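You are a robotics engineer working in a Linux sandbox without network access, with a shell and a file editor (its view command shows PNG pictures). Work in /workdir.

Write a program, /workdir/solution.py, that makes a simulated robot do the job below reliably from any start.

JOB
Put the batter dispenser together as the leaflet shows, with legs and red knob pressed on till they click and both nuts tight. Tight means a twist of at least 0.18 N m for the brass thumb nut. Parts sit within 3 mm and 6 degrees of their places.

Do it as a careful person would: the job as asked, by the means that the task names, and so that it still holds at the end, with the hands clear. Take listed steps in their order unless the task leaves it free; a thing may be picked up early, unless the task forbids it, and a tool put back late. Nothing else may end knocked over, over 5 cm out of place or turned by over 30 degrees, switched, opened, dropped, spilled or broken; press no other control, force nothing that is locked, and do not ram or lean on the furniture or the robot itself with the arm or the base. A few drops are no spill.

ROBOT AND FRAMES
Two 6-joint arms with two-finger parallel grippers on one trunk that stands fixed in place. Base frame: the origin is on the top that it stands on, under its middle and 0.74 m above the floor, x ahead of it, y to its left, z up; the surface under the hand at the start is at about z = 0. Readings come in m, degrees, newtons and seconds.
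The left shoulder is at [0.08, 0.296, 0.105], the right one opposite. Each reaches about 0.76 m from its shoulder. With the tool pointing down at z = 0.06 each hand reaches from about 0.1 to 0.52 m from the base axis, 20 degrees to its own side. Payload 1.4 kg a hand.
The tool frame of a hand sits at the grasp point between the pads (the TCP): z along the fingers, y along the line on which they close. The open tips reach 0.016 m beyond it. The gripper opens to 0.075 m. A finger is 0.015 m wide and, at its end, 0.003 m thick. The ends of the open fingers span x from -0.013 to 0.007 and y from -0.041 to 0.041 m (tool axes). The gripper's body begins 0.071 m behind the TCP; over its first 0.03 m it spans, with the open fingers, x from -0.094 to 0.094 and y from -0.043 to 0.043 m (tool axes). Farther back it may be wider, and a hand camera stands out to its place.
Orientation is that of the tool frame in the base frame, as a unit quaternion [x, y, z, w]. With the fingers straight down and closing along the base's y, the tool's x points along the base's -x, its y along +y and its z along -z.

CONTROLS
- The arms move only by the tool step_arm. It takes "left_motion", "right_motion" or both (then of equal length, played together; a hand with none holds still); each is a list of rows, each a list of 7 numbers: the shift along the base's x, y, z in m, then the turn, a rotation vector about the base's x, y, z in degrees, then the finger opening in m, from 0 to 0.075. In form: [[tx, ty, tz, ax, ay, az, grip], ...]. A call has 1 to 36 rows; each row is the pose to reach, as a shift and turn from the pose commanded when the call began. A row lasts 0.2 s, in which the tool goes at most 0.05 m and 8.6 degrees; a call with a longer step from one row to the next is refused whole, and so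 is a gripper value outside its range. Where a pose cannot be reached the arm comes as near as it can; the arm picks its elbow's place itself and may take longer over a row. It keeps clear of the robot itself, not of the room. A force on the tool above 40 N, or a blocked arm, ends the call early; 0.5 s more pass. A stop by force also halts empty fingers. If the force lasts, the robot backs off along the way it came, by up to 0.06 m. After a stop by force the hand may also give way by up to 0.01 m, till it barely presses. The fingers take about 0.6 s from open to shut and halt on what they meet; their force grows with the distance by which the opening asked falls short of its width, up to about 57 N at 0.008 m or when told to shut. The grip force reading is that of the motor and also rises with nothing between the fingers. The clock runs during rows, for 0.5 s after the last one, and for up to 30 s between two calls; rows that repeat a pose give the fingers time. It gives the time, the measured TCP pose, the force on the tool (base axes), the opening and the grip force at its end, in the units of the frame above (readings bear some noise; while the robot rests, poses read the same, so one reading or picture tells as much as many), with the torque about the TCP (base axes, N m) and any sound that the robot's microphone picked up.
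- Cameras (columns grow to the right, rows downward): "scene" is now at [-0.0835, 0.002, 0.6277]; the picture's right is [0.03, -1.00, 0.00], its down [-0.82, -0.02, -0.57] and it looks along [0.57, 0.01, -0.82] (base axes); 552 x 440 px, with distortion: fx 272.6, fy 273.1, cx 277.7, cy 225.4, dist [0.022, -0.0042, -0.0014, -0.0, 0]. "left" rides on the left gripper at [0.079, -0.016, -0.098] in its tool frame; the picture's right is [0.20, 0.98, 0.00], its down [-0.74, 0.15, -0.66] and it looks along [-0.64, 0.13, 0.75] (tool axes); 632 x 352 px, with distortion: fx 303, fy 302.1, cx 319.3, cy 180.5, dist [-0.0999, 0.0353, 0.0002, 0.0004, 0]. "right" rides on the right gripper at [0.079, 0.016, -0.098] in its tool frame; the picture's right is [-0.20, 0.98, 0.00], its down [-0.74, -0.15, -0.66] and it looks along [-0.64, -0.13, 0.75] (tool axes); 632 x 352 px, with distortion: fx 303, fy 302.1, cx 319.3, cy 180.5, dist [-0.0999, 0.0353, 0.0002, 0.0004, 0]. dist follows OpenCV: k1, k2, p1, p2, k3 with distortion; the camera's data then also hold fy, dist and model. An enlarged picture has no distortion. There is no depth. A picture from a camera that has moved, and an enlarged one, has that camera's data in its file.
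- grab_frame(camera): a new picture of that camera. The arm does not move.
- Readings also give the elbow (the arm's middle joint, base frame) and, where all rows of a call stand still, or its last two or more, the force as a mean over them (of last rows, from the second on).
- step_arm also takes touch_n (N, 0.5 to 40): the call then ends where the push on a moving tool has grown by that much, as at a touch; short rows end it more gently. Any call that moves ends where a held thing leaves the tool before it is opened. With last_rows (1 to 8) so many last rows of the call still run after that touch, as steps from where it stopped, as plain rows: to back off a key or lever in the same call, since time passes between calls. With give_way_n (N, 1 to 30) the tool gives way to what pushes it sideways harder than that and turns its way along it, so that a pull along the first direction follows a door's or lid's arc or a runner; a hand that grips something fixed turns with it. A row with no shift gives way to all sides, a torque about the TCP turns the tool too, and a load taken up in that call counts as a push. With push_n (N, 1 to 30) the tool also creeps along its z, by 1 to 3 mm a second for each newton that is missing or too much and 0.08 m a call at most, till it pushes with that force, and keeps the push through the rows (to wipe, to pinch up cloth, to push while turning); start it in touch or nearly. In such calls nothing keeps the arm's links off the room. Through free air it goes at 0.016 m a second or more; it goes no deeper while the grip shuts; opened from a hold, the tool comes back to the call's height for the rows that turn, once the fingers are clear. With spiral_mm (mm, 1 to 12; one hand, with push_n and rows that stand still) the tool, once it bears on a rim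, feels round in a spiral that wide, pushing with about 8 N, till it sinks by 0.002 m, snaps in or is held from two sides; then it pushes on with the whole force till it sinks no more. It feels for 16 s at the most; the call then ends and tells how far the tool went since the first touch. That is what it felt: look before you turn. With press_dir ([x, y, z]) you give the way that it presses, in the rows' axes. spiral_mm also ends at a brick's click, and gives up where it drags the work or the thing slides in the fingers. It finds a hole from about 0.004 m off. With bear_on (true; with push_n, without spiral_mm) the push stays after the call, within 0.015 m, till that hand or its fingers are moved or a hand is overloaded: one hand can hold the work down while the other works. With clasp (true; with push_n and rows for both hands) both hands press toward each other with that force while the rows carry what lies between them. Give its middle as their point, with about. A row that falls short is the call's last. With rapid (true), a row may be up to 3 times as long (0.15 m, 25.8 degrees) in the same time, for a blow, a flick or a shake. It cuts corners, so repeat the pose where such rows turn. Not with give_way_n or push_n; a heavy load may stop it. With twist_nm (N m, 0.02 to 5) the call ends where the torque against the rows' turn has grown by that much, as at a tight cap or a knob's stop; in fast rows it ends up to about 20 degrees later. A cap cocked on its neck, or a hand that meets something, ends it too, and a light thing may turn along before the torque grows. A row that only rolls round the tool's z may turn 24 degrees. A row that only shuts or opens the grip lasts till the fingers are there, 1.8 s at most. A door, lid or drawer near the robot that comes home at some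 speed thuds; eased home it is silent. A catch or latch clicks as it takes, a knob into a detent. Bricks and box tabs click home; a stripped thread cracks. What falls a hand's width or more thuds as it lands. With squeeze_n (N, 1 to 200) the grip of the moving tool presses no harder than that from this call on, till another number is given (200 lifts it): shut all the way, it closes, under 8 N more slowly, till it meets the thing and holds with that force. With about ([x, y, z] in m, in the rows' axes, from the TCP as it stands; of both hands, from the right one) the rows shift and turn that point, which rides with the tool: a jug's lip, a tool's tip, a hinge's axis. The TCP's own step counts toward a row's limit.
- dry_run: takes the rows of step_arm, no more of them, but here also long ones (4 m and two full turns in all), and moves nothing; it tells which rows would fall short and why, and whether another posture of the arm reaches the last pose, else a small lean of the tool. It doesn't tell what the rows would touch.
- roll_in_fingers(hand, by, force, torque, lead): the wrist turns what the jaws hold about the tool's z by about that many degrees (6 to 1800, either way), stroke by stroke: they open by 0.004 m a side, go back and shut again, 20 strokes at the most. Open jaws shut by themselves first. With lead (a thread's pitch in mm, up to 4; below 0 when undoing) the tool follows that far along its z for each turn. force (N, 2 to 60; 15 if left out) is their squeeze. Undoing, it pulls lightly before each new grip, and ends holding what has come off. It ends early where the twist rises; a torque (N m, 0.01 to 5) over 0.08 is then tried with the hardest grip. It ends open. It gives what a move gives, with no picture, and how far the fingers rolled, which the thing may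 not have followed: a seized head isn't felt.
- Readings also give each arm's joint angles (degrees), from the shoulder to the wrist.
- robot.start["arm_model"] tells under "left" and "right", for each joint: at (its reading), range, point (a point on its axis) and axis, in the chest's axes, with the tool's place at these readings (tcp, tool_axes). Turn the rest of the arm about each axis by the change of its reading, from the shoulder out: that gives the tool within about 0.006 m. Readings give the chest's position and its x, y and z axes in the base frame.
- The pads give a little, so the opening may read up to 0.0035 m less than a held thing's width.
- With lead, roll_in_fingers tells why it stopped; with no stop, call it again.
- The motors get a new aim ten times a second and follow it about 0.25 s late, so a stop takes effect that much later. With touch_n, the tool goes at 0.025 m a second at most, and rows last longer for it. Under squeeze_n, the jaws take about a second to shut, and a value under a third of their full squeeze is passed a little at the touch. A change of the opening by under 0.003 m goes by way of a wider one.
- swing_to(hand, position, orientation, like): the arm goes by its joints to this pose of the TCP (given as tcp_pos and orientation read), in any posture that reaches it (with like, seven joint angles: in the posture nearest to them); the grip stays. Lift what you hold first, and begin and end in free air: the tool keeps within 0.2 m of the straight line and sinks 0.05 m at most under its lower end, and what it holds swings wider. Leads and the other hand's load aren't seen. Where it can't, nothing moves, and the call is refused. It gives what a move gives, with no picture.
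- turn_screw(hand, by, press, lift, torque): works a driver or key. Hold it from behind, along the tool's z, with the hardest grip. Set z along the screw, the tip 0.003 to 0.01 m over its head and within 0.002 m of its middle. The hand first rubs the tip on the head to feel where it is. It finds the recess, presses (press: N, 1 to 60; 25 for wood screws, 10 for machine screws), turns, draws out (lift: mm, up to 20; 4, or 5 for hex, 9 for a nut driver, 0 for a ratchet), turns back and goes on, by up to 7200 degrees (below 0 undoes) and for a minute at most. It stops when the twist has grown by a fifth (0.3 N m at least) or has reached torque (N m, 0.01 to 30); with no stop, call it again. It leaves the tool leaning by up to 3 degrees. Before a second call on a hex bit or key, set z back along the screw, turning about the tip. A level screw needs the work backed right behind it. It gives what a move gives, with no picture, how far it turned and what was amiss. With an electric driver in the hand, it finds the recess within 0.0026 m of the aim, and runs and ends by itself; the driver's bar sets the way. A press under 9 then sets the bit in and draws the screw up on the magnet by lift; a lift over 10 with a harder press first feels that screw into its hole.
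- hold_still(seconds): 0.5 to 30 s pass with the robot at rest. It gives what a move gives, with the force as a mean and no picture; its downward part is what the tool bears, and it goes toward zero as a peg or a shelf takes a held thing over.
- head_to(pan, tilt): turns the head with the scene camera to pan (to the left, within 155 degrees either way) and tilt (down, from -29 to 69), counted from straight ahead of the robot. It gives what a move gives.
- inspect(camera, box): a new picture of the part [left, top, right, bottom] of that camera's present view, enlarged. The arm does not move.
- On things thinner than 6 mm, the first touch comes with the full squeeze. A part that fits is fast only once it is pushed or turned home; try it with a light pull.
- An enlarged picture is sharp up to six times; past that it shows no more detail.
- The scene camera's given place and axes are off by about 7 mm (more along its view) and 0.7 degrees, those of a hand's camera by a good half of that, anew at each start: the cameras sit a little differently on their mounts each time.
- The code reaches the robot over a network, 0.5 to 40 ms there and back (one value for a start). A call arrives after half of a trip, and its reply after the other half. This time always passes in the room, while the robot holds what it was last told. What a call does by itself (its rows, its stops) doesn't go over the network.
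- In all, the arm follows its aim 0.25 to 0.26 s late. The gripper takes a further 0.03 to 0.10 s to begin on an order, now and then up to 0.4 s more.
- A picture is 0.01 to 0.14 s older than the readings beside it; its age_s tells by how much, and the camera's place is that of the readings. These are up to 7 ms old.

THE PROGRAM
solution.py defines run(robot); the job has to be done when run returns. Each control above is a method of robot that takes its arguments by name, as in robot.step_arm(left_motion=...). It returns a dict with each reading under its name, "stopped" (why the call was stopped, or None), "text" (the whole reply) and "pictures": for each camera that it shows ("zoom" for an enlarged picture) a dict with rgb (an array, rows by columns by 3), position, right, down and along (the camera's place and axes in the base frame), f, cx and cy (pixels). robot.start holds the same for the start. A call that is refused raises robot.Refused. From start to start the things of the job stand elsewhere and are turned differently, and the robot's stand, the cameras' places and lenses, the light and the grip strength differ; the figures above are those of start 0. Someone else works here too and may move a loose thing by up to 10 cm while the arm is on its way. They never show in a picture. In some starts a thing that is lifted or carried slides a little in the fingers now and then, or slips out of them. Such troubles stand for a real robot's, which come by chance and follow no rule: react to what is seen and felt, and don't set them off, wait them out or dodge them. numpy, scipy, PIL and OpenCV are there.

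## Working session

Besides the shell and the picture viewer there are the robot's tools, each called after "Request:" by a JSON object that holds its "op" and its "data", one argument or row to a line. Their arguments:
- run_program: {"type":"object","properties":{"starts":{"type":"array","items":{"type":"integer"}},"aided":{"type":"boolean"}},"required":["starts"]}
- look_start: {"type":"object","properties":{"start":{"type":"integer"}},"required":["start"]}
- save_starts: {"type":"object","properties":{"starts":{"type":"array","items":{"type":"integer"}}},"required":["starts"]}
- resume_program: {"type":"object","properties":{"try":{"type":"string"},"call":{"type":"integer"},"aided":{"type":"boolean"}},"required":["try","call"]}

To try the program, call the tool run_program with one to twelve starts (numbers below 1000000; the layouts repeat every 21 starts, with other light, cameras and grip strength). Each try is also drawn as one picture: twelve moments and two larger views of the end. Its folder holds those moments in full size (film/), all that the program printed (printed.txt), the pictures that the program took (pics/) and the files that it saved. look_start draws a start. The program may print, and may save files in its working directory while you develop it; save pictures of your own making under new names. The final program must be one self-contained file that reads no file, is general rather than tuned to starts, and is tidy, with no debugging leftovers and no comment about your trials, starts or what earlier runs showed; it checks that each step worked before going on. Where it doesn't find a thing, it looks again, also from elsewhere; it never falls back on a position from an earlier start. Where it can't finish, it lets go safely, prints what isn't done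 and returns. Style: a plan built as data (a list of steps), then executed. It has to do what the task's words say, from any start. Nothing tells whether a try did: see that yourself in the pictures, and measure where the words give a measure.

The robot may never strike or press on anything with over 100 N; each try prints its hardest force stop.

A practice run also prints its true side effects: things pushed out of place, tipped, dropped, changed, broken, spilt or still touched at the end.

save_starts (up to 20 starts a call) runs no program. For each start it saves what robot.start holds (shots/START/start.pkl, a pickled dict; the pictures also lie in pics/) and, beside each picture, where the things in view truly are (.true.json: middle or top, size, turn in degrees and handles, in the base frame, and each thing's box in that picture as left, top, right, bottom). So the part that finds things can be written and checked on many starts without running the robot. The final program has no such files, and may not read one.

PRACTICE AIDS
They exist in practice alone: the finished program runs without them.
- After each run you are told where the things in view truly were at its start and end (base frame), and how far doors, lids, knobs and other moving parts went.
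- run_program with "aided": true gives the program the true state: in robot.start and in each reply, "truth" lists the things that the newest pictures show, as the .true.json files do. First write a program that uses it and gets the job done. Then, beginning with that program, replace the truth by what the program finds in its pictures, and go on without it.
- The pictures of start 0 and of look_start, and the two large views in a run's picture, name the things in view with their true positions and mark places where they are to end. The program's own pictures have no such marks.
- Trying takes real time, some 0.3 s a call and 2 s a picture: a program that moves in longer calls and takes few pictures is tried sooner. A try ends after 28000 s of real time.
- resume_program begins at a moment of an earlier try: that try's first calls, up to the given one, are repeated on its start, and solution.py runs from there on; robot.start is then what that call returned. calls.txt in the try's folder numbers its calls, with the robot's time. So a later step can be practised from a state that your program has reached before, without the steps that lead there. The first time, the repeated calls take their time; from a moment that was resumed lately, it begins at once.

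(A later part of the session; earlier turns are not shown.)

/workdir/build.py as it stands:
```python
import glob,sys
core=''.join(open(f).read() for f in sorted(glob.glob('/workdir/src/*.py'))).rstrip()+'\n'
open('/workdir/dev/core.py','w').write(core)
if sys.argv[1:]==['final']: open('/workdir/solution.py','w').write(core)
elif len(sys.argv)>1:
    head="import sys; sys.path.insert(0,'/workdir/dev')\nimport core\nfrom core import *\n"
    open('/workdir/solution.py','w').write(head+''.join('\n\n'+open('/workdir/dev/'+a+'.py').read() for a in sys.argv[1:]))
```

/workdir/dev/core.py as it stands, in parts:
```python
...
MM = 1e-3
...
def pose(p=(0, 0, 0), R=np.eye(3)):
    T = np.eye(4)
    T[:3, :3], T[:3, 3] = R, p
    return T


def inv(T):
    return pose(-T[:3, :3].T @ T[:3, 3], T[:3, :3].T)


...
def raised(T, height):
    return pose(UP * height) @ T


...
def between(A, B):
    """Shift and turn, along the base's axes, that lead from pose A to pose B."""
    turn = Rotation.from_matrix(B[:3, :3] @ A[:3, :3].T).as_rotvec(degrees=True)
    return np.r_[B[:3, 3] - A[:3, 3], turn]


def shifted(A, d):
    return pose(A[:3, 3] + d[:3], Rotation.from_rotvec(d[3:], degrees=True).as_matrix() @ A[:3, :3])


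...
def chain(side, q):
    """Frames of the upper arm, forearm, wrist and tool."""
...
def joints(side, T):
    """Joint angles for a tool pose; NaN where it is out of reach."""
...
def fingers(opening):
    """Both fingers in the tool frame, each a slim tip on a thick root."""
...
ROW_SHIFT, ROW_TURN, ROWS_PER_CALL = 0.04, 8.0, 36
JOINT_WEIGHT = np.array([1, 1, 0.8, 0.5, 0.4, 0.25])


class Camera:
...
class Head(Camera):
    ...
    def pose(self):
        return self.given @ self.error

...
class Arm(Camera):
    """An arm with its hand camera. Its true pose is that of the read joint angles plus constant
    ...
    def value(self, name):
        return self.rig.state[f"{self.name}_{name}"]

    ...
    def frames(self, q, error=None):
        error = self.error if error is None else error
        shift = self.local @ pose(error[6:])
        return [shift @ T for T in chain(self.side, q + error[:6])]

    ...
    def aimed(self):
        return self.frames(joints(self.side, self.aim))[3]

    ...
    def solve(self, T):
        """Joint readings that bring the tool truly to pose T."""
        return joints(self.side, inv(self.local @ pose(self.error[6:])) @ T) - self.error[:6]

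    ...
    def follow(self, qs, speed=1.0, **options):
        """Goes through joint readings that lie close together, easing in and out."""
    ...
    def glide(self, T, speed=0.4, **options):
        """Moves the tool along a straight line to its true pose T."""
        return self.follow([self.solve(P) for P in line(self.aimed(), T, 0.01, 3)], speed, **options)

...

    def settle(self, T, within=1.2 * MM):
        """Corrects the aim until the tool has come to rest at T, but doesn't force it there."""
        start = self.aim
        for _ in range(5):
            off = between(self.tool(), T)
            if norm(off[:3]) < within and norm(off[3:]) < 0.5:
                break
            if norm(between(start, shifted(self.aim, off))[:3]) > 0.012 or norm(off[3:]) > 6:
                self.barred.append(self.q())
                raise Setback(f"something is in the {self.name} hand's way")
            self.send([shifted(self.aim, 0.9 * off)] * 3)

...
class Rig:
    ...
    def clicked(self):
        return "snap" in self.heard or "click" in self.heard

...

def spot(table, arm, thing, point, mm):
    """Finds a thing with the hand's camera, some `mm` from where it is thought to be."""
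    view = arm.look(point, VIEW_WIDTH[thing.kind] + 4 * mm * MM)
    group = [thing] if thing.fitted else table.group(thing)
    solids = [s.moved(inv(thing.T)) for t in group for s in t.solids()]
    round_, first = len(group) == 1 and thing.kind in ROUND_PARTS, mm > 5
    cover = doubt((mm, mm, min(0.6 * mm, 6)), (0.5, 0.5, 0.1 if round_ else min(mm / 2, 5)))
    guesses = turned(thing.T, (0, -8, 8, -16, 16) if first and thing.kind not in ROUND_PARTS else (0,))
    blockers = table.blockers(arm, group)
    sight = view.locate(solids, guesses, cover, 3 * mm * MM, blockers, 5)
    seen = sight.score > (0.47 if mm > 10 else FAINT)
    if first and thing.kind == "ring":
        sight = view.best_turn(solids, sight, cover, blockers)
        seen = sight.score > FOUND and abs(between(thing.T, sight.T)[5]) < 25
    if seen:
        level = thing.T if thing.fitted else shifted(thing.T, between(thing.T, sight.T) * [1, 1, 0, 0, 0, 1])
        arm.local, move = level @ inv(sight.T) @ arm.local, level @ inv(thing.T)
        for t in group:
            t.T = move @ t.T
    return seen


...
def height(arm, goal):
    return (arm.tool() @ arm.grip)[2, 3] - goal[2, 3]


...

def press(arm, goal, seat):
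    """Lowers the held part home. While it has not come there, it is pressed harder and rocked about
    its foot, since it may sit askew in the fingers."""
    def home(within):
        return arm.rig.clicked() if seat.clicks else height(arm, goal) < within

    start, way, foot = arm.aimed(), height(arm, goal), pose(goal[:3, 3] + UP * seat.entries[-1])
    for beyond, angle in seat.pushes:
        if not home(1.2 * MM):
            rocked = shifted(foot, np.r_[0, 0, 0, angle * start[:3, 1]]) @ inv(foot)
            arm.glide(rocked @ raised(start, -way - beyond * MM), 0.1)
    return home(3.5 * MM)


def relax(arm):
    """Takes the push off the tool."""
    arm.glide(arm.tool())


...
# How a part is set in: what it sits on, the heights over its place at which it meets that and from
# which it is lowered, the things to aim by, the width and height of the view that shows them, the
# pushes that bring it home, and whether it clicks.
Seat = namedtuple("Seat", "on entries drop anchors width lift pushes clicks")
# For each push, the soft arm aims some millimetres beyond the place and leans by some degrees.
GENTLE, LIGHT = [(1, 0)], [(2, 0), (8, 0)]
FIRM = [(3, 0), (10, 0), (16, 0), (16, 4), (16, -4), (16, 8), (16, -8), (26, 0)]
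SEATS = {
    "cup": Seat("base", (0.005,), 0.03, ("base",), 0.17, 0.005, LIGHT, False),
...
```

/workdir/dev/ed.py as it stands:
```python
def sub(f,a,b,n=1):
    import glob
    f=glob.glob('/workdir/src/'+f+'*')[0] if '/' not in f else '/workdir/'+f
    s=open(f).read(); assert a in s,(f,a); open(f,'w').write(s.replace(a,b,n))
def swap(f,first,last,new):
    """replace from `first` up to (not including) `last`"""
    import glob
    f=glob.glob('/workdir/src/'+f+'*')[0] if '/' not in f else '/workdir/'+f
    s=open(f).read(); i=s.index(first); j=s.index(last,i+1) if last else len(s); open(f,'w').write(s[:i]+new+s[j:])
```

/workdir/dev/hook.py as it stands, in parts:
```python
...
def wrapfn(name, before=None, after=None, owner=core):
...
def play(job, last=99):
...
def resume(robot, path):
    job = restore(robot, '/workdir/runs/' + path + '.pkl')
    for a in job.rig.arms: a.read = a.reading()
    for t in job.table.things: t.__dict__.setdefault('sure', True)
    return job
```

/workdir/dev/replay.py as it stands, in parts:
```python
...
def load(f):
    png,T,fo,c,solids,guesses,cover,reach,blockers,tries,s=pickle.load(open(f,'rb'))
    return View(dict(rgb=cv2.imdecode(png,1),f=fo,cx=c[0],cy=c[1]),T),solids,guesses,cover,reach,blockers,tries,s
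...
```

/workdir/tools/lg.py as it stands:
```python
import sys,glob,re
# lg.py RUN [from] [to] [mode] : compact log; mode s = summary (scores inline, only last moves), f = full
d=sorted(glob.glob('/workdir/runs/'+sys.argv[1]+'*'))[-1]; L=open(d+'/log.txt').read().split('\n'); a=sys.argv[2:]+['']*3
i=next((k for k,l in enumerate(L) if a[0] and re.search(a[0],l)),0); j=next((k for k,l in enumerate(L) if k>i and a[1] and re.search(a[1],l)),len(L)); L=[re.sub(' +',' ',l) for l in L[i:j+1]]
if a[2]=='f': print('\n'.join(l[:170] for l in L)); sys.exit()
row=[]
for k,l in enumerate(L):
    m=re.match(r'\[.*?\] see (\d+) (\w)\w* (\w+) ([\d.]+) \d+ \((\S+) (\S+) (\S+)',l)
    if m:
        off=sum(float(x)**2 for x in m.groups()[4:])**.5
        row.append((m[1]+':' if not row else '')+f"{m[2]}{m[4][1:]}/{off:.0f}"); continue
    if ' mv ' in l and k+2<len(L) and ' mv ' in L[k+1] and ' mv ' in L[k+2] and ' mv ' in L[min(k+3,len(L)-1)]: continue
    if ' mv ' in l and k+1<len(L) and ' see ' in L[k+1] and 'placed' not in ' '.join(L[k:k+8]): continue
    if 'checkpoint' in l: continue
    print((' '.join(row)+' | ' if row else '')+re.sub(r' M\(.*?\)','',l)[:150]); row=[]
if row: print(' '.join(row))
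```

```bash
cd /workdir && python3 tools/lg.py 035_start63 "" "" f | grep -v "left leg\|scene leg" | cut -c1-140 | head -120
```

```text
[139 221s] STEP 4 press in leg 2
[140 221s] HOLD leg 1.02 left 45 [30, 30] (424 264 10)
[144 231s] see 076 left grp4 0.58 418 (-0.3 3.5 -2.8 -0.1 -0.0 -0.0)
[146 236s] see 077 left grp4 0.58 406 (-0.3 -1.4 -0.1 -0.1 0.0 -0.4)
[149 240s] see 078 left grp4 0.56 453 (0.7 -2.5 -0.4 0.4 0.1 0.5)
[152 242s] see 079 left grp4 0.55 458 (0.2 -0.2 0.1 0.0 0.1 0.0)
[154 246s] picked F(-0.5 -0.5 -1.2) M(-0.03 -0.05 -0.06) a-r(0.4 -0.3 5.1) w10.8 off (-0.3 0.0 0.3 -0.0 -0.1 -0.0)
[157 256s] see 080 left grp6 0.82 199 (1.7 -1.0 1.3 -0.3 0.0 0.3)
[158 256s] see 081 scene grp6 0.71 322 (0.3 0.1 -0.1 -0.0 0.0 -0.1)
[158 256s] measured True (0.1 2.9 41.6 -0.3 -0.7 -0.3) slid (0.1 0.5 0.5 -0.0 -0.5 -0.0) local (-2.0 0.9 -1.3 0.4 -0.1 -0.3)
[159 260s] mv 4 (0.9 0.0 33.1 0.3 -0.4 -0.3) F(-0.1 -0.4 0.2) M(0.05 0.00 -0.03) a-r(-0.1 0.6 -1.6) w10.8
[160 262s] mv 3 (-0.1 -0.1 23.2 0.2 0.0 0.1) F(1.3 -0.2 1.2) M(0.03 0.00 -0.04) a-r(-0.0 0.9 -0.8) w10.8
[161 263s] mv 3 (0.1 -0.0 20.2 0.2 0.1 0.2) F(-1.4 -0.1 0.6) M(0.06 -0.01 0.04) a-r(-0.2 1.2 -1.0) w10.8
[162 263s] see 084 left grp6 0.74 338 (-0.2 -0.2 -0.4 -0.0 -0.1 -0.1)
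[163 263s] see 085 scene grp6 0.75 268 (0.4 0.1 -0.4 -0.0 0.0 -0.1)
[163 263s] measured True (-0.1 -0.4 21.2 -0.2 0.1 0.3) slid (-0.0 0.1 0.1 0.0 -0.2 -0.0) local (-1.7 1.2 -0.8 0.4 0.0 -0.2)
[164 266s] mv 3 (-0.3 0.1 15.2 0.1 0.2 0.2) F(0.1 -0.6 0.2) M(0.03 -0.01 -0.01) a-r(0.4 1.4 -0.8) w10.8
[165 267s] mv 3 (-0.2 0.2 13.2 -0.0 0.3 -0.2) F(-1.2 0.0 -0.1) M(0.04 -0.03 0.02) a-r(0.3 1.3 -0.1) w10.8
[166 269s] mv 4 (-0.7 -1.3 7.6 -0.2 0.2 -0.3) F(1.4 -1.5 1.0) M(0.12 0.07 -0.04) a-r(1.0 2.5 -1.6) w10.8
[166 269s] entered True -4.4
[167 270s] mv 5 (0.0 -0.4 2.0 -0.4 0.0 -0.2) F(-1.0 0.7 3.0) M(0.09 0.02 -0.01) a-r(0.4 1.4 -6.6) w10.8
[168 271s] mv 4 (-0.1 -0.8 0.3 -0.9 -0.2 -0.2) F(1.2 0.7 7.8) M(0.25 0.11 -0.08) a-r(0.8 1.2 -11.8) w10.8
[169 273s] mv 4 (0.5 -1.0 -1.1 -1.2 -0.2 -0.1) F(-1.4 3.1 8.0) M(0.23 0.07 0.04) a-r(0.1 1.1 -16.4) w10.8
[170 275s] mv 8 (0.4 -0.5 -1.2 1.8 0.7 -0.1) F(-2.6 5.3 10.5) M(0.06 -0.04 0.07) a-r(-0.3 1.6 -16.2) w10.8
[171 278s] mv 14 (1.2 -4.1 -2.1 -5.2 -1.3 -0.2) F(-3.1 7.7 11.5) M(0.40 0.05 0.02) a-r(0.1 2.1 -15.3) w10.8
[172 282s] mv 19 (0.3 -2.5 -1.1 5.2 1.4 -0.2) F(-2.4 8.7 8.2) M(-0.22 -0.06 0.03) a-r(-0.2 5.1 -16.1) w10.8
[173 288s] mv 25 (1.9 -9.2 -1.8 -9.5 -2.2 -0.2) F(-2.3 5.9 8.4) M(0.30 0.09 0.03) a-r(-0.2 4.8 -15.2) w10.8
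[174 291s] mv 13 (1.9 -8.5 -2.8 -3.7 -0.3 -0.2) F(-3.8 11.5 12.7) M(0.09 0.04 -0.03) a-r(-1.1 6.0 -24.4) w10.8
[175 292s] mv 4 (1.6 -9.0 -1.1 -3.7 -0.2 -0.2) F(-2.5 5.3 2.7) M(-0.08 -0.03 0.04) a-r(0.2 0.4 -1.7) w10.8
[176 294s] mv 5 (-2.8 1.5 1.7 -0.3 1.2 -0.1) F(-0.2 0.8 -6.2) M(-0.17 -0.05 0.00) a-r(3.0 -6.4 24.1) w10.8
[177 294s] see 088 left grp6 0.69 376 (-2.6 2.3 1.0 -0.2 -0.1 -1.7)
[178 294s] see 089 scene grp6 0.76 295 (-1.6 4.2 -0.7 0.2 0.1 -1.6)
[178 294s] measured True (-0.5 -0.8 2.9 0.3 1.7 1.6) slid (0.0 -0.5 -2.2 0.2 0.8 -0.2) local (1.4 -2.0 -1.7 0.5 0.2 1.4)
[179 298s] mv 4 (4.5 -10.3 38.7 -2.7 -1.1 -0.1) F(1.4 0.6 -2.9) M(-0.13 0.03 0.01) a-r(0.1 1.2 1.2) w10.8
[180 300s] mv 5 (0.8 -1.1 16.3 -0.4 -0.2 0.0) F(-0.4 1.9 0.6) M(-0.02 -0.03 0.05) a-r(-0.4 1.8 -1.1) w10.8
[181 301s] mv 3 (0.1 0.5 14.5 -0.1 -0.2 0.0) F(0.2 2.4 -1.3) M(-0.05 -0.04 0.01) a-r(-0.3 1.2 0.7) w10.8
[182 302s] mv 5 (0.5 -2.0 10.9 -0.5 -0.3 -0.0) F(0.1 -0.4 2.0) M(0.05 0.01 -0.03) a-r(-0.5 3.3 -4.1) w10.8
[183 306s] mv 16 (0.5 -2.8 10.8 -0.6 -0.4 0.0) F(-0.3 2.8 0.6) M(0.10 0.02 -0.03) a-r(-0.3 4.0 -4.0) w10.8
[184 310s] mv 16 (1.8 -4.3 10.7 -0.9 -0.4 -0.1) F(0.3 -0.5 1.4) M(0.07 -0.01 0.00) a-r(-1.6 5.3 -3.9) w10.8
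[185 314s] mv 16 (1.6 -5.4 10.7 -1.1 -0.3 -0.1) F(0.9 -1.7 0.1) M(-0.02 0.04 -0.03) a-r(-1.5 6.2 -3.9) w10.8
[186 315s] mv 3 (1.6 -5.7 10.6 -1.1 -0.4 -0.2) F(-0.8 2.1 -0.8) M(-0.02 0.01 -0.04) a-r(-0.3 3.5 -3.8) w10.8
[186 315s] entered False -1.4
[187 316s] mv 3 (1.4 -7.2 10.4 -1.0 -0.2 -0.1) F(-0.8 1.9 -1.3) M(-0.01 0.00 -0.03) a-r(-0.0 1.6 0.2) w10.8
[188 317s] mv 4 (1.1 -6.4 23.0 -0.7 0.0 -0.2) F(0.4 0.1 -1.9) M(-0.05 -0.01 -0.04) a-r(0.0 1.2 5.2) w10.8
[189 317s] see 092 left grp6 0.78 209 (-3.1 2.9 -0.7 0.1 0.1 -1.6)
[190 317s] see 093 scene grp6 0.41 381 (-3.4 8.2 -2.1 0.4 0.2 -1.5)
[190 317s] measured True (4.7 -11.3 22.6 -0.8 -0.4 1.5) slid (0.7 0.5 1.3 -0.2 0.1 0.2) local (4.9 -6.4 -1.1 0.4 0.1 2.9)
[191 321s] mv 4 (1.3 -1.7 19.1 -0.1 -0.2 0.3) F(0.4 -3.5 0.2) M(-0.04 -0.03 0.02) a-r(-0.2 3.0 1.9) w10.8
[192 322s] mv 3 (-1.2 1.5 14.1 0.3 0.1 -0.4) F(0.2 -1.3 0.1) M(0.08 0.04 -0.01) a-r(0.7 1.7 1.8) w10.8
[193 324s] mv 3 (0.5 0.4 14.4 -0.1 0.1 0.0) F(-0.9 1.6 -2.6) M(-0.08 -0.03 -0.09) a-r(0.1 1.1 1.4) w10.8
[194 325s] mv 5 (-0.5 -0.3 9.0 -0.4 -0.1 -0.2) F(-0.4 -0.1 2.4) M(0.09 0.02 -0.04) a-r(1.3 1.5 -1.6) w10.8
[195 329s] mv 16 (0.7 -0.4 6.9 -0.3 -0.1 -0.0) F(-0.4 -0.9 0.4) M(0.07 0.01 0.00) a-r(0.1 1.8 0.5) w10.8
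[196 330s] mv 3 (1.6 0.1 6.7 -0.3 -0.1 0.2) F(-0.4 1.4 -1.1) M(0.03 0.01 0.03) a-r(0.4 1.1 0.7) w10.8
[196 330s] entered True -5.3
[197 331s] mv 5 (1.7 -0.4 1.9 -0.4 -0.1 0.2) F(-1.0 0.2 2.4) M(0.09 0.00 -0.02) a-r(0.3 1.4 -4.2) w10.8
[198 333s] mv 4 (1.4 -0.5 0.3 -0.6 -0.1 0.1) F(-0.8 1.9 5.1) M(0.07 0.00 -0.01) a-r(0.7 1.3 -9.5) w10.8
[199 334s] mv 4 (2.0 -2.2 -0.9 -1.4 -0.2 0.1) F(-1.4 2.6 8.4) M(0.12 0.03 -0.02) a-r(0.2 2.1 -14.2) w10.8
[200 336s] mv 8 (1.1 -1.9 -1.3 1.5 1.0 0.1) F(-2.2 7.8 7.3) M(0.00 -0.01 -0.04) a-r(0.5 2.7 -13.8) w10.8
[201 339s] mv 13 (2.6 -4.4 -1.9 -5.2 -1.4 0.2) F(-1.3 4.2 6.8) M(0.15 0.05 -0.03) a-r(0.4 2.6 -13.1) w10.8
[202 344s] mv 19 (1.3 -2.8 -1.5 5.1 1.4 -0.2) F(-3.1 7.9 6.7) M(-0.23 -0.04 -0.03) a-r(0.4 5.1 -13.5) w10.8
[203 349s] mv 24 (3.1 -8.5 -1.7 -9.4 -2.4 -0.2) F(-2.0 4.3 5.8) M(0.17 0.04 0.03) a-r(0.4 4.5 -13.0) w10.8
[204 352s] mv 13 (2.3 -7.6 -2.9 -3.7 -0.3 0.1) F(-3.4 11.0 12.1) M(0.19 0.04 0.01) a-r(0.2 5.1 -21.9) w10.8
[205 353s] mv 4 (2.1 -8.0 -1.8 -3.8 -0.1 0.1) F(-1.5 5.5 2.5) M(-0.07 -0.08 -0.03) a-r(-0.0 0.3 -1.1) w10.8
[206 355s] mv 5 (-3.8 5.2 1.2 0.2 1.8 0.1) F(-1.1 1.4 -5.4) M(-0.17 -0.08 0.04) a-r(3.3 -8.9 25.1) w10.8
[207 355s] see 096 left grp6 0.65 381 (-3.3 5.0 0.9 -0.2 -0.2 -2.2)
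[208 355s] see 097 scene grp6 0.26 297 (-4.8 10.8 -2.1 0.5 0.3 -0.6)
[208 355s] measured True (0.1 -2.3 1.7 -0.4 1.8 2.5) slid (-1.2 0.1 0.1 -0.0 -0.5 0.0) local (8.4 -13.1 -1.9 0.7 0.3 5.1)
[209 358s] mv 4 (-5.9 8.9 3.4 2.6 1.7 -0.1) F(0.4 -2.9 -15.1) M(-0.45 -0.08 0.09) a-r(7.3 -15.3 36.9) w10.8
[210 359s] mv 4 (10.6 -20.7 47.9 -5.5 -3.1 -0.1) F(0.9 -0.2 0.6) M(0.09 0.00 -0.08) a-r(1.8 0.1 4.0) w10.8
[211 361s] mv 6 (0.9 -3.1 50.6 -0.8 -0.4 -0.2) F(-1.5 5.0 -3.9) M(-0.12 -0.05 -0.08) a-r(1.5 2.4 1.3) w10.8
[212 362s] mv 3 (0.2 0.4 49.3 -0.0 0.0 0.0) F(-0.2 1.0 -1.3) M(-0.03 -0.02 -0.01) a-r(1.2 2.0 2.6) w10.8
[213 365s] mv 13 (-0.3 0.9 9.6 -0.0 0.0 0.0) F(0.8 -0.2 0.7) M(0.02 0.01 0.00) a-r(1.7 1.5 -1.0) w10.8
[214 369s] mv 16 (1.4 -0.7 9.4 -0.3 -0.1 0.1) F(-0.4 -0.3 0.4) M(0.08 0.02 0.01) a-r(0.2 3.0 -0.8) w10.8
[215 373s] mv 16 (3.5 -0.6 7.0 -0.1 -0.3 0.2) F(1.0 -1.7 -0.5) M(0.03 0.01 -0.04) a-r(-1.6 3.3 1.6) w10.8
[216 374s] mv 3 (5.3 -0.9 7.8 -0.2 -0.2 0.4) F(-0.5 0.5 -1.7) M(-0.04 0.03 0.04) a-r(-0.1 2.0 0.9) w10.8
[216 374s] entered True -4.2
[217 375s] mv 5 (4.3 -0.4 -0.9 0.1 -0.1 0.2) F(-0.2 -0.1 1.1) M(0.09 0.05 0.02) a-r(0.7 1.6 -1.2) w10.8
[218 377s] mv 4 (6.9 -3.5 -4.5 -0.7 -0.6 0.4) F(-0.5 0.4 4.2) M(0.19 0.06 0.07) a-r(-1.0 4.1 -4.6) w10.8
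[219 378s] mv 4 (8.6 -7.4 -4.6 -1.6 -1.0 0.3) F(0.5 0.1 2.9) M(0.14 0.04 0.01) a-r(-1.9 7.1 -10.4) w10.8
[220 380s] mv 8 (7.8 -8.4 -4.5 1.4 0.1 0.3) F(-0.8 3.3 2.4) M(0.03 0.07 0.01) a-r(-1.5 9.0 -10.4) w10.8
[221 383s] mv 13 (10.9 -12.6 -4.4 -6.0 -2.3 0.1) F(1.1 -2.5 3.2) M(0.10 -0.02 0.03) a-r(-3.2 10.2 -10.3) w10.8
[222 387s] mv 18 (10.1 -10.6 -4.6 4.7 0.6 0.2) F(-1.8 3.1 0.3) M(-0.13 -0.07 0.04) a-r(-3.5 12.7 -10.4) w10.8
[223 393s] mv 24 (12.0 -14.2 -4.3 -9.7 -3.3 -0.1) F(0.4 0.1 1.9) M(0.06 0.00 0.03) a-r(-3.8 10.2 -10.1) w10.8
[224 396s] mv 13 (12.8 -18.0 -5.0 -4.6 -1.9 -0.0) F(-0.2 2.5 3.5) M(-0.01 0.02 -0.03) a-r(-4.4 14.9 -19.5) w10.8
[225 397s] mv 4 (13.8 -19.2 -3.9 -4.6 -1.8 0.0) F(0.5 -0.3 1.2) M(0.09 0.07 -0.04) a-r(-0.9 1.3 -1.2) w10.8
[226 399s] mv 6 (12.6 -17.8 20.9 -4.0 -1.4 -0.0) F(-1.2 1.0 -2.0) M(-0.07 -0.08 0.03) a-r(-0.3 0.5 5.7) w10.8
[226 399s] SETBACK the leg doesn't go home
[228 401s] checkpoint x228 228
[231 404s] see 099 left grp6 0.16 169 (-4.1 0.1 -4.8 0.2 0.8 -0.2)
[232 404s] see 100 scene grp6 0.06 348 (0.1 3.8 -0.3 0.2 0.0 0.2)
[232 404s] MISS base
[232 404s] SETBACK the base is not where it was
[234 408s] checkpoint x234 234
[236 408s] see 101 scene grp7 0.13 633 (-18.1 -4.6 -0.4 -0.1 -0.1 -149.4)
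[237 408s] see 102 scene grp7 0.03 719 (0.7 0.7 0.2 0.0 -0.1 -0.9)
[238 408s] see 103 scene grp7 0.05 1039 (-2.7 -0.3 1.1 0.2 0.0 1.3)
[239 408s] see 104 scene grp7 0.06 898 (-4.0 -6.7 -0.4 -0.0 -0.0 -0.8)
[242 416s] see 105 scene grp7 0.08 770 (0.8 0.2 -0.7 -0.1 -0.0 -1.8)
[245 419s] see 106 scene grp7 0.09 663 (4.6 -14.0 1.6 -0.0 -0.0 -1.1)
[246 419s] see 107 scene grp7 0.07 612 (2.5 -10.0 -1.6 -0.1 0.0 0.9)
[248 419s] see 108 left grp7 0.24 500 (40.0 -3.4 6.6 0.2 -0.1 -88.7)
[249 419s] see 109 left grp7 0.14 544 (-39.4 -4.9 -2.7 0.0 0.1 85.7)
[250 419s] see 110 left grp7 0.16 745 (-15.1 1.6 -1.1 -0.1 0.3 1.1)
[251 419s] see 111 left grp7 0.10 115 (3.9 -8.2 2.4 0.0 0.0 0.5)
[252 419s] see 112 left grp7 0.14 644 (16.8 12.8 -2.1 -0.1 -0.1 -0.3)
[253 419s] see 113 left grp7 0.18 290 (1.4 -15.1 4.0 -0.1 0.1 2.3)
[254 419s] see 114 left grp7 0.29 416 (5.6 -16.0 6.9 -0.1 0.2 2.8)
[255 419s] see 115 left grp7 0.10 163 (7.5 12.6 -6.0 -0.0 0.0 -3.6)
[260 442s] see 116 scene grp7 0.68 911 (-12.7 -9.8 -1.8 0.1 -0.3 -117.0)
[262 457s] see 117 left grp6 0.83 233 (1.0 -1.6 0.8 -0.3 -0.0 0.1)
[263 457s] see 118 scene grp6 0.59 439 (0.5 -0.2 -0.6 -0.0 0.1 -0.0)
[263 457s] measured True (-1.8 5.9 39.1 1.0 0.3 0.2) slid (1.9 -0.2 -0.7 0.1 0.8 -0.1) local (-1.0 1.4 -0.8 0.3 0.0 -0.2)
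[264 461s] mv 4 (-0.5 0.7 31.2 0.6 0.5 -0.1) F(0.5 0.1 0.8) M(0.03 -0.01 0.02) a-r(0.4 0.0 0.1) w10.8
[265 462s] mv 3 (0.1 -0.1 22.8 0.0 0.0 -0.1) F(1.3 -3.4 0.8) M(0.13 0.04 0.00) a-r(0.3 0.2 1.3) w10.8
[266 464s] mv 3 (0.2 0.3 20.2 0.0 0.1 0.0) F(-0.1 0.1 0.3) M(0.05 0.05 -0.03) a-r(0.1 -0.0 1.1) w10.8
[267 464s] see 121 left grp6 0.75 300 (-0.1 0.1 0.1 -0.0 0.0 -0.1)
[268 464s] see 122 scene grp6 0.59 383 (0.5 -0.2 -0.5 0.0 0.1 0.0)
[268 464s] measured True (-0.2 -0.8 20.6 -0.5 -0.0 0.2) slid (-0.2 0.0 0.3 0.0 -0.3 -0.0) local (-1.0 1.3 -0.9 0.4 0.0 -0.0)
[269 467s] mv 3 (0.3 -0.6 15.0 0.1 0.1 0.1) F(0.2 0.2 0.3) M(0.01 0.02 0.02) a-r(0.3 0.9 1.5) w10.8
[270 468s] mv 3 (0.2 -0.2 13.7 0.0 -0.1 0.1) F(0.6 -0.3 1.5) M(0.01 0.06 0.00) a-r(0.1 1.2 1.8) w10.8
```

```bash
cd /workdir && cat > dev/r.py <<'E'
def run(robot):
    core.post_watcher = lambda *a: []
    REC = []
    def rec(r, b, arm, *a, **k):
        REC.append((arm.side, joints(arm.side, arm.aim), arm.q(), arm.value('wrist_force'), arm.value('ft_torque'), arm.held is not None)); pickle.dump(REC, open('rec.pkl', 'wb'))
    wrapfn('send', after=rec, owner=Arm)
    class Stop(Exception): pass
    def pr(arm, goal, seat):
        start = arm.aimed(); low = raised(start, -height(arm, goal) - 0.006)
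        arm.glide(low, 0.1)
        q = joints(arm.side, arm.aim)
        for j, d in enumerate((1.2, 1.2, 1.2, 3, 3, 5)):
            for s in (1, -1):
                arm.follow([q + s * d * np.eye(6)[j]], 0.3)
        arm.follow([q], 0.3)
        raise Stop
    core.press = pr
    try: play(resume(robot, '034_start63/s3'), 5)
    except Stop: pass
E
python3 build.py hook r
```

```text
(no output)
```

Request:
{"op": "resume_program", "data": {
  "try": "034_start63",
  "call": 139,
  "aided": true
}}

```text
start 63: the program ran to its end; ended at 288 s after 41 calls; force stops 0; side effects: doser leg2 is still touched; picture: runs/036_start63/film.png
truly, at the start (base frame, m): dispenser base middle [0.255, -0.029, 0.012], turned -108.0 degrees; drip cup middle [0.282, 0.394, 0.018], turned 159.0 degrees; carrier ring middle [0.257, 0.241, 0.014], turned -72.0 degrees; batter funnel middle [0.52, -0.265, 0.07], turned -127.0 degrees; valve plunger middle [0.435, 0.16, 0.078], turned -81.0 degrees; guide bar middle [0.354, -0.339, 0.005], turned -79.0 degrees; dispenser leg middle [0.412, 0.302, 0.075], turned -81.0 degrees; dispenser leg middle [0.424, 0.25, 0.075], turned -81.0 degrees; dispenser leg middle [0.427, 0.207, 0.075], turned -81.0 degrees; brass thumb nut middle [0.086, -0.142, 0.007], turned 37.0 degrees; brass thumb nut middle [0.274, -0.259, 0.007], turned 61.0 degrees; red plunger knob middle [0.426, -0.09, 0.013], turned 143.0 degrees; drying block middle [0.423, 0.231, 0.011], turned -81.0 degrees; funnel rest middle [0.547, -0.229, 0.038], turned -117.0 degrees; dispenser leaflet middle [0.614, 0.341, 0.133], turned -93.0 degrees
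truly, at the end (base frame, m): dispenser base middle [0.255, -0.029, 0.012], turned -107.0 degrees; drip cup middle [0.244, -0.027, 0.028], turned 82.0 degrees; carrier ring middle [0.257, 0.241, 0.014], turned -72.0 degrees; batter funnel middle [0.52, -0.265, 0.07], turned -127.0 degrees; valve plunger middle [0.435, 0.16, 0.078], turned -80.0 degrees; guide bar middle [0.354, -0.339, 0.005], turned -79.0 degrees; dispenser leg middle [0.312, -0.047, 0.077], turned -98.0 degrees; dispenser leg middle [0.201, -0.086, 0.078], turned -107.0 degrees; dispenser leg middle [0.427, 0.207, 0.075], turned -80.0 degrees; brass thumb nut middle [0.086, -0.142, 0.007], turned 37.0 degrees; brass thumb nut middle [0.274, -0.259, 0.007], turned 61.0 degrees; red plunger knob middle [0.426, -0.09, 0.013], turned 143.0 degrees; drying block middle [0.423, 0.231, 0.011], turned -80.0 degrees; funnel rest middle [0.547, -0.229, 0.038], turned -117.0 degrees
```

```bash
cd /workdir/dev && python3 ../tools/lg.py 036_start63 "entered" "" f | cut -c1-130; python3 - <<'E'
from u import *
R=pickle.load(open('/workdir/runs/036_start63/rec.pkl','rb'))
def jac(side,q):
    T=chain(side,q)[3]; return np.array([between(T,chain(side,q+d)[3])*np.r_[[1]*3,[np.pi/180]*3]/np.radians(1e-3) for d in np.eye(6)*1e-3]).T
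D=np.array([np.radians(q-a) for s,a,q,F,M,h in R]); tau=np.array([jac(s,q).T@np.r_[F,M] for s,a,q,F,M,h in R])
for j in range(6):
    A=np.c_[D[:,j],np.ones(len(D))]; k=np.linalg.lstsq(A,tau[:,j],rcond=None)[0]
    print(j,k,'res',np.std(tau[:,j]-A@k),'sd',np.std(tau[:,j]))
print(np.c_[np.degrees(D),tau][-16:]); print(R[-1][2])
E
```

```text
[166 268s] entered True -5.1
[167 270s] mv 6 (0.8 -0.3 0.8 -0.2 -0.2 0.1) F(-1.5 3.1 11.1) M(0.33 0.08 0.05) a-r(-1.1 0.4 -8.5) w10.8
[168 271s] mv 3 (2.2 -0.1 0.5 -0.9 0.4 0.4) F(-0.6 0.3 5.3) M(0.10 0.06 -0.09) a-r(4.7 2.5 -8.2) w10.8
[169 272s] mv 4 (-1.7 -1.3 0.1 -0.3 -0.6 -0.3) F(-0.4 5.1 2.7) M(-0.01 0.03 -0.01) a-r(-6.0 -1.7 -7.7) w10.8
[170 273s] mv 3 (0.8 -0.5 -0.6 -0.4 -0.5 0.1) F(-2.3 5.7 7.3) M(0.14 0.01 0.06) a-r(-1.1 1.1 -14.8) w10.8
[171 274s] mv 4 (0.2 -0.7 -0.1 -0.9 -0.4 0.0) F(0.5 0.2 1.3) M(0.07 0.01 0.01) a-r(0.0 -0.6 0.4) w10.8
[172 276s] mv 4 (-0.5 -1.0 -0.8 -1.0 -0.5 -0.1) F(0.6 0.6 9.0) M(0.22 0.09 -0.03) a-r(-1.9 6.1 -14.3) w10.8
[173 277s] mv 4 (0.1 -0.9 -0.4 -0.2 -0.1 0.1) F(-1.6 5.8 2.9) M(-0.04 -0.03 0.02) a-r(2.0 -4.8 0.4) w10.8
[174 278s] mv 4 (-0.0 -0.6 -0.9 -0.3 -0.2 -0.0) F(0.8 0.7 3.2) M(0.03 -0.01 0.02) a-r(-4.4 10.5 -13.4) w10.8
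[175 280s] mv 5 (0.4 -1.6 -0.4 -1.0 -0.3 0.1) F(-1.7 2.4 7.7) M(0.24 0.04 0.04) a-r(3.5 -8.8 0.0) w10.8
[176 281s] mv 4 (-1.1 -1.4 -1.0 -0.9 0.4 -0.9) F(-2.3 7.4 1.8) M(0.00 -0.15 0.08) a-r(-8.0 -2.0 -5.8) w10.8
[177 283s] mv 5 (1.3 -0.3 -0.8 -0.4 -0.5 0.8) F(-0.8 4.6 4.3) M(-0.07 0.08 -0.07) a-r(7.0 3.2 -7.3) w10.8
[178 284s] mv 5 (1.4 -0.5 -1.2 0.0 -2.3 -3.6) F(-2.8 5.6 4.2) M(-0.01 0.02 0.14) a-r(4.2 1.3 -6.3) w10.8
[179 286s] mv 7 (-1.6 -1.1 -1.1 -1.1 1.9 3.6) F(-0.5 5.1 3.0) M(0.03 -0.10 -0.08) a-r(-4.5 -0.7 -6.4) w10.8
[180 288s] mv 5 (-0.5 -1.0 -1.1 -0.6 0.3 1.0) F(-1.9 3.2 3.6) M(0.01 -0.01 0.05) a-r(-0.3 0.6 -6.6) w10.8

0 [24.68  0.03] res 0.28054632719365885 sd 0.29844566141346823
1 [82.65 -0.42] res 0.730073456866382 sd 1.0983530960351768
2 [93.82  0.71] res 0.8972238271975399 sd 1.116677756919183
3 [4.26 0.09] res 0.5214513560736284 sd 0.5250242492422982
4 [ 2.27 -0.02] res 0.14291947332463154 sd 0.14491524396499836
5 [ 3.93 -0.01] res 0.07854718363750768 sd 0.08481605592317756
[[ 0.07  0.2  -0.48  0.43  0.15 -0.24 -0.18 -0.18 -0.02  0.06  0.1  -0.03]
 [-0.01  0.39 -0.9   0.69  0.12 -0.22 -0.28  0.19  0.23  0.14  0.16 -0.04]
 [ 0.12 -0.53 -1.54  2.1  -0.02 -0.13 -0.07 -3.74 -2.74 -0.43  0.14 -0.09]
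 [-0.33 -0.75 -0.93  1.26  0.94 -0.37 -0.27 -1.86 -1.69 -0.49  0.23  0.01]
 [ 0.72 -0.74 -0.96  1.41 -0.42 -0.08  0.54 -0.87  0.44  0.63 -0.15  0.02]
 [-0.   -1.86 -0.86  1.21 -0.21 -0.05 -0.   -2.42 -0.75  0.41  0.07 -0.08]
 [ 0.09  0.15 -0.3   0.58  0.09 -0.15  0.22 -0.42 -0.42 -0.11 -0.09  0.02]
 [-0.1  -1.08 -1.24  0.24 -0.03 -0.12  0.27 -3.13 -3.   -0.92  0.01  0.01]
 [ 0.04 -0.41 -0.13  1.71  0.01 -0.23  0.23 -0.96  0.64  0.79 -0.04 -0.01]
 [-0.   -0.53 -1.03 -1.56 -0.01 -0.1   0.41 -1.17 -1.06 -0.33 -0.15  0.03]
 [ 0.12 -0.86 -0.38  3.42  0.15 -0.31 -0.26 -2.57 -1.77 -0.22  0.17 -0.08]
 [ 0.53 -0.62 -0.7   0.95 -1.48  0.3   0.25 -0.5   1.55  1.27 -0.15  0.02]
 [-0.14 -0.69 -0.77  1.06  2.15 -0.64  0.27 -1.51 -0.28  0.32  0.05 -0.  ]
 [-0.11 -0.61 -0.77  1.23  0.93 -1.21 -0.13 -1.38  0.3   0.71  0.11 -0.19]
 [ 0.25 -0.64 -0.7   0.9  -0.68  0.88  0.44 -0.99  0.32  0.58 -0.17  0.17]
 [ 0.03 -0.59 -0.82  1.08 -0.26 -1.31 -0.21 -1.23 -0.23  0.28  0.13 -0.08]]
[-66.98   1.6  123.39  11.42   7.3    4.41]
```

```bash
cd /workdir/dev && python3 - <<'E'
from ed import *
sub('40','''JOINT_WEIGHT = np.array([1, 1, 0.8, 0.5, 0.4, 0.25])
''','''JOINT_WEIGHT = np.array([1, 1, 0.8, 0.5, 0.4, 0.25])
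JOINT_STIFFNESS = np.radians([80, 80, 80, 10, 10, 10])  # N m per degree
''')
sub('40','''    def settle(self''','''    def bear(self, T, force):
        """Aims so that the soft arm, kept at T by what it holds, presses that straight down with a force.
        An aim that is simply lower would press sideways as well."""
        q = self.solve(T)
        levers = [((self.frames(q + d)[3] - T) @ self.grip)[2, 3] / np.radians(0.01) for d in 0.01 * np.eye(6)]
        self.follow(np.linspace(joints(self.side, self.aim), q - force * np.array(levers) / JOINT_STIFFNESS, 5), 0.2)

    def settle(self''')
swap('80','def press(','def relax(','''def press(arm, goal, seat):
    """Lowers the held part home. While it has not come there, it is pressed harder and rocked about
    its foot, since it may sit askew in the fingers."""
    def home(within):
        return arm.rig.clicked() if seat.clicks else height(arm, goal) < within

    end, foot = raised(arm.aimed(), -height(arm, goal)), pose(goal[:3, 3])
    for beyond in seat.pushes:
        if not home(1.2 * MM):
            arm.glide(raised(end, -beyond * MM), 0.1)
    for force, angle in ROCKING if seat.clicks else ():
        if not home(0) and height(arm, goal) > -0.005:
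            arm.bear(shifted(foot, np.r_[0, 0, -0.003, angle * end[:3, 1]]) @ inv(foot) @ end, force)
    return home(3.5 * MM)


''')
sub('80','''

def spot(table''','''ROCKING = [(5, 0), (5, -6), (5, 6), (6, -12), (6, 12), (9, 0)]  # newtons, degrees


def spot(table''')
sub('90','''# which it is lowered, the things to aim by, the width and height of the view that shows them, the
# pushes that bring it home, and whether it clicks.
''','''# which it is lowered, the things to aim by, the width and height of the view that shows them, how
# many millimetres beyond its place the soft arm aims, push by push, and whether it clicks.
''')
swap('90','# For each push','SEATS = {','LIGHT, FIRM = (2, 8), (3, 10)\n')
sub('90','GENTLE','(1,)')
E
cd ..; cat > dev/r.py <<'E'
def run(robot):
    core.post_watcher = lambda *a: []
    class Stop(Exception): pass
    def wd(*a): raise Stop
    core.withdraw = wd
    try: play(resume(robot, '034_start63/s3'), 5)
    except Stop: pass
E
python3 build.py hook r
```

```text
(no output)
```

Request:
{"op": "resume_program", "data": {
  "try": "034_start63",
  "call": 139,
  "aided": true
}}

```text
start 63: the program ran to its end; ended at 279 s after 36 calls; force stops 0; side effects: none; picture: runs/037_start63/film.png
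truly, at the start (base frame, m): dispenser base middle [0.255, -0.029, 0.012], turned -108.0 degrees; drip cup middle [0.282, 0.394, 0.018], turned 159.0 degrees; carrier ring middle [0.257, 0.241, 0.014], turned -72.0 degrees; batter funnel middle [0.52, -0.265, 0.07], turned -127.0 degrees; valve plunger middle [0.435, 0.16, 0.078], turned -81.0 degrees; guide bar middle [0.354, -0.339, 0.005], turned -79.0 degrees; dispenser leg middle [0.412, 0.302, 0.075], turned -81.0 degrees; dispenser leg middle [0.424, 0.25, 0.075], turned -81.0 degrees; dispenser leg middle [0.427, 0.207, 0.075], turned -81.0 degrees; brass thumb nut middle [0.086, -0.142, 0.007], turned 37.0 degrees; brass thumb nut middle [0.274, -0.259, 0.007], turned 61.0 degrees; red plunger knob middle [0.426, -0.09, 0.013], turned 143.0 degrees; drying block middle [0.423, 0.231, 0.011], turned -81.0 degrees; funnel rest middle [0.547, -0.229, 0.038], turned -117.0 degrees; dispenser leaflet middle [0.614, 0.341, 0.133], turned -93.0 degrees
truly, at the end (base frame, m): dispenser base middle [0.255, -0.029, 0.012], turned -107.0 degrees; drip cup middle [0.244, -0.027, 0.028], turned 82.0 degrees; carrier ring middle [0.257, 0.241, 0.014], turned -72.0 degrees; batter funnel middle [0.52, -0.265, 0.07], turned -127.0 degrees; valve plunger middle [0.435, 0.16, 0.078], turned -81.0 degrees; guide bar middle [0.354, -0.339, 0.005], turned -79.0 degrees; dispenser leg middle [0.312, -0.047, 0.077], turned -98.0 degrees; dispenser leg middle [0.198, -0.077, 0.077], turned -98.0 degrees; dispenser leg middle [0.427, 0.207, 0.075], turned -81.0 degrees; brass thumb nut middle [0.086, -0.142, 0.007], turned 37.0 degrees; brass thumb nut middle [0.274, -0.259, 0.007], turned 61.0 degrees; red plunger knob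 middle [0.426, -0.09, 0.013], turned 143.0 degrees; drying block middle [0.423, 0.231, 0.011], turned -81.0 degrees; funnel rest middle [0.547, -0.229, 0.038], turned -117.0 degrees
DONE
```

```bash
cd /workdir && python3 tools/lg.py 037_start63 "entered" "" f | cut -c1-130
```

```text
[169 270s] entered True -3.0
[170 271s] mv 5 (-1.2 -0.4 1.5 -0.4 0.0 -0.2) F(0.1 0.8 3.7) M(0.09 0.01 -0.03) a-r(-0.5 -0.1 -3.7) w10.8
[171 272s] mv 4 (-1.7 -0.4 -0.1 -0.7 -0.1 -0.3) F(-0.9 3.7 10.2) M(0.36 0.12 -0.03) a-r(0.1 -0.4 -9.1) w10.8
[172 274s] reply step_arm None {'heard': 'snap'}
[172 274s] mv 7 (-1.5 1.3 -0.6 -0.5 -0.2 -0.3) F(-1.1 5.3 7.0) M(-0.44 -0.17 -0.02) a-r(-8.6 20.8 -29.0) w10.8
[173 276s] mv 5 (-1.0 0.3 0.6 -0.9 -0.1 -0.3) F(0.6 -0.3 5.1) M(-0.16 -0.09 0.04) a-r(-0.5 0.6 -1.1) w10.8
[175 279s] checkpoint s4 175
```

```bash
cd /workdir/dev && python3 - <<'E'
from ed import *
sub('80','[(5, 0), (5, -6), (5, 6), (6, -12), (6, 12), (9, 0)]','[(5, 0), (8, 0), (5, -6), (5, 6), (6, -12), (6, 12), (12, 0)]')
E
cd .. && python3 build.py hook full
df -h /workdir | tail -1; du -sh runs
```

```text
/dev/vda        252G   16G   66G  20% /
15G	runs
```

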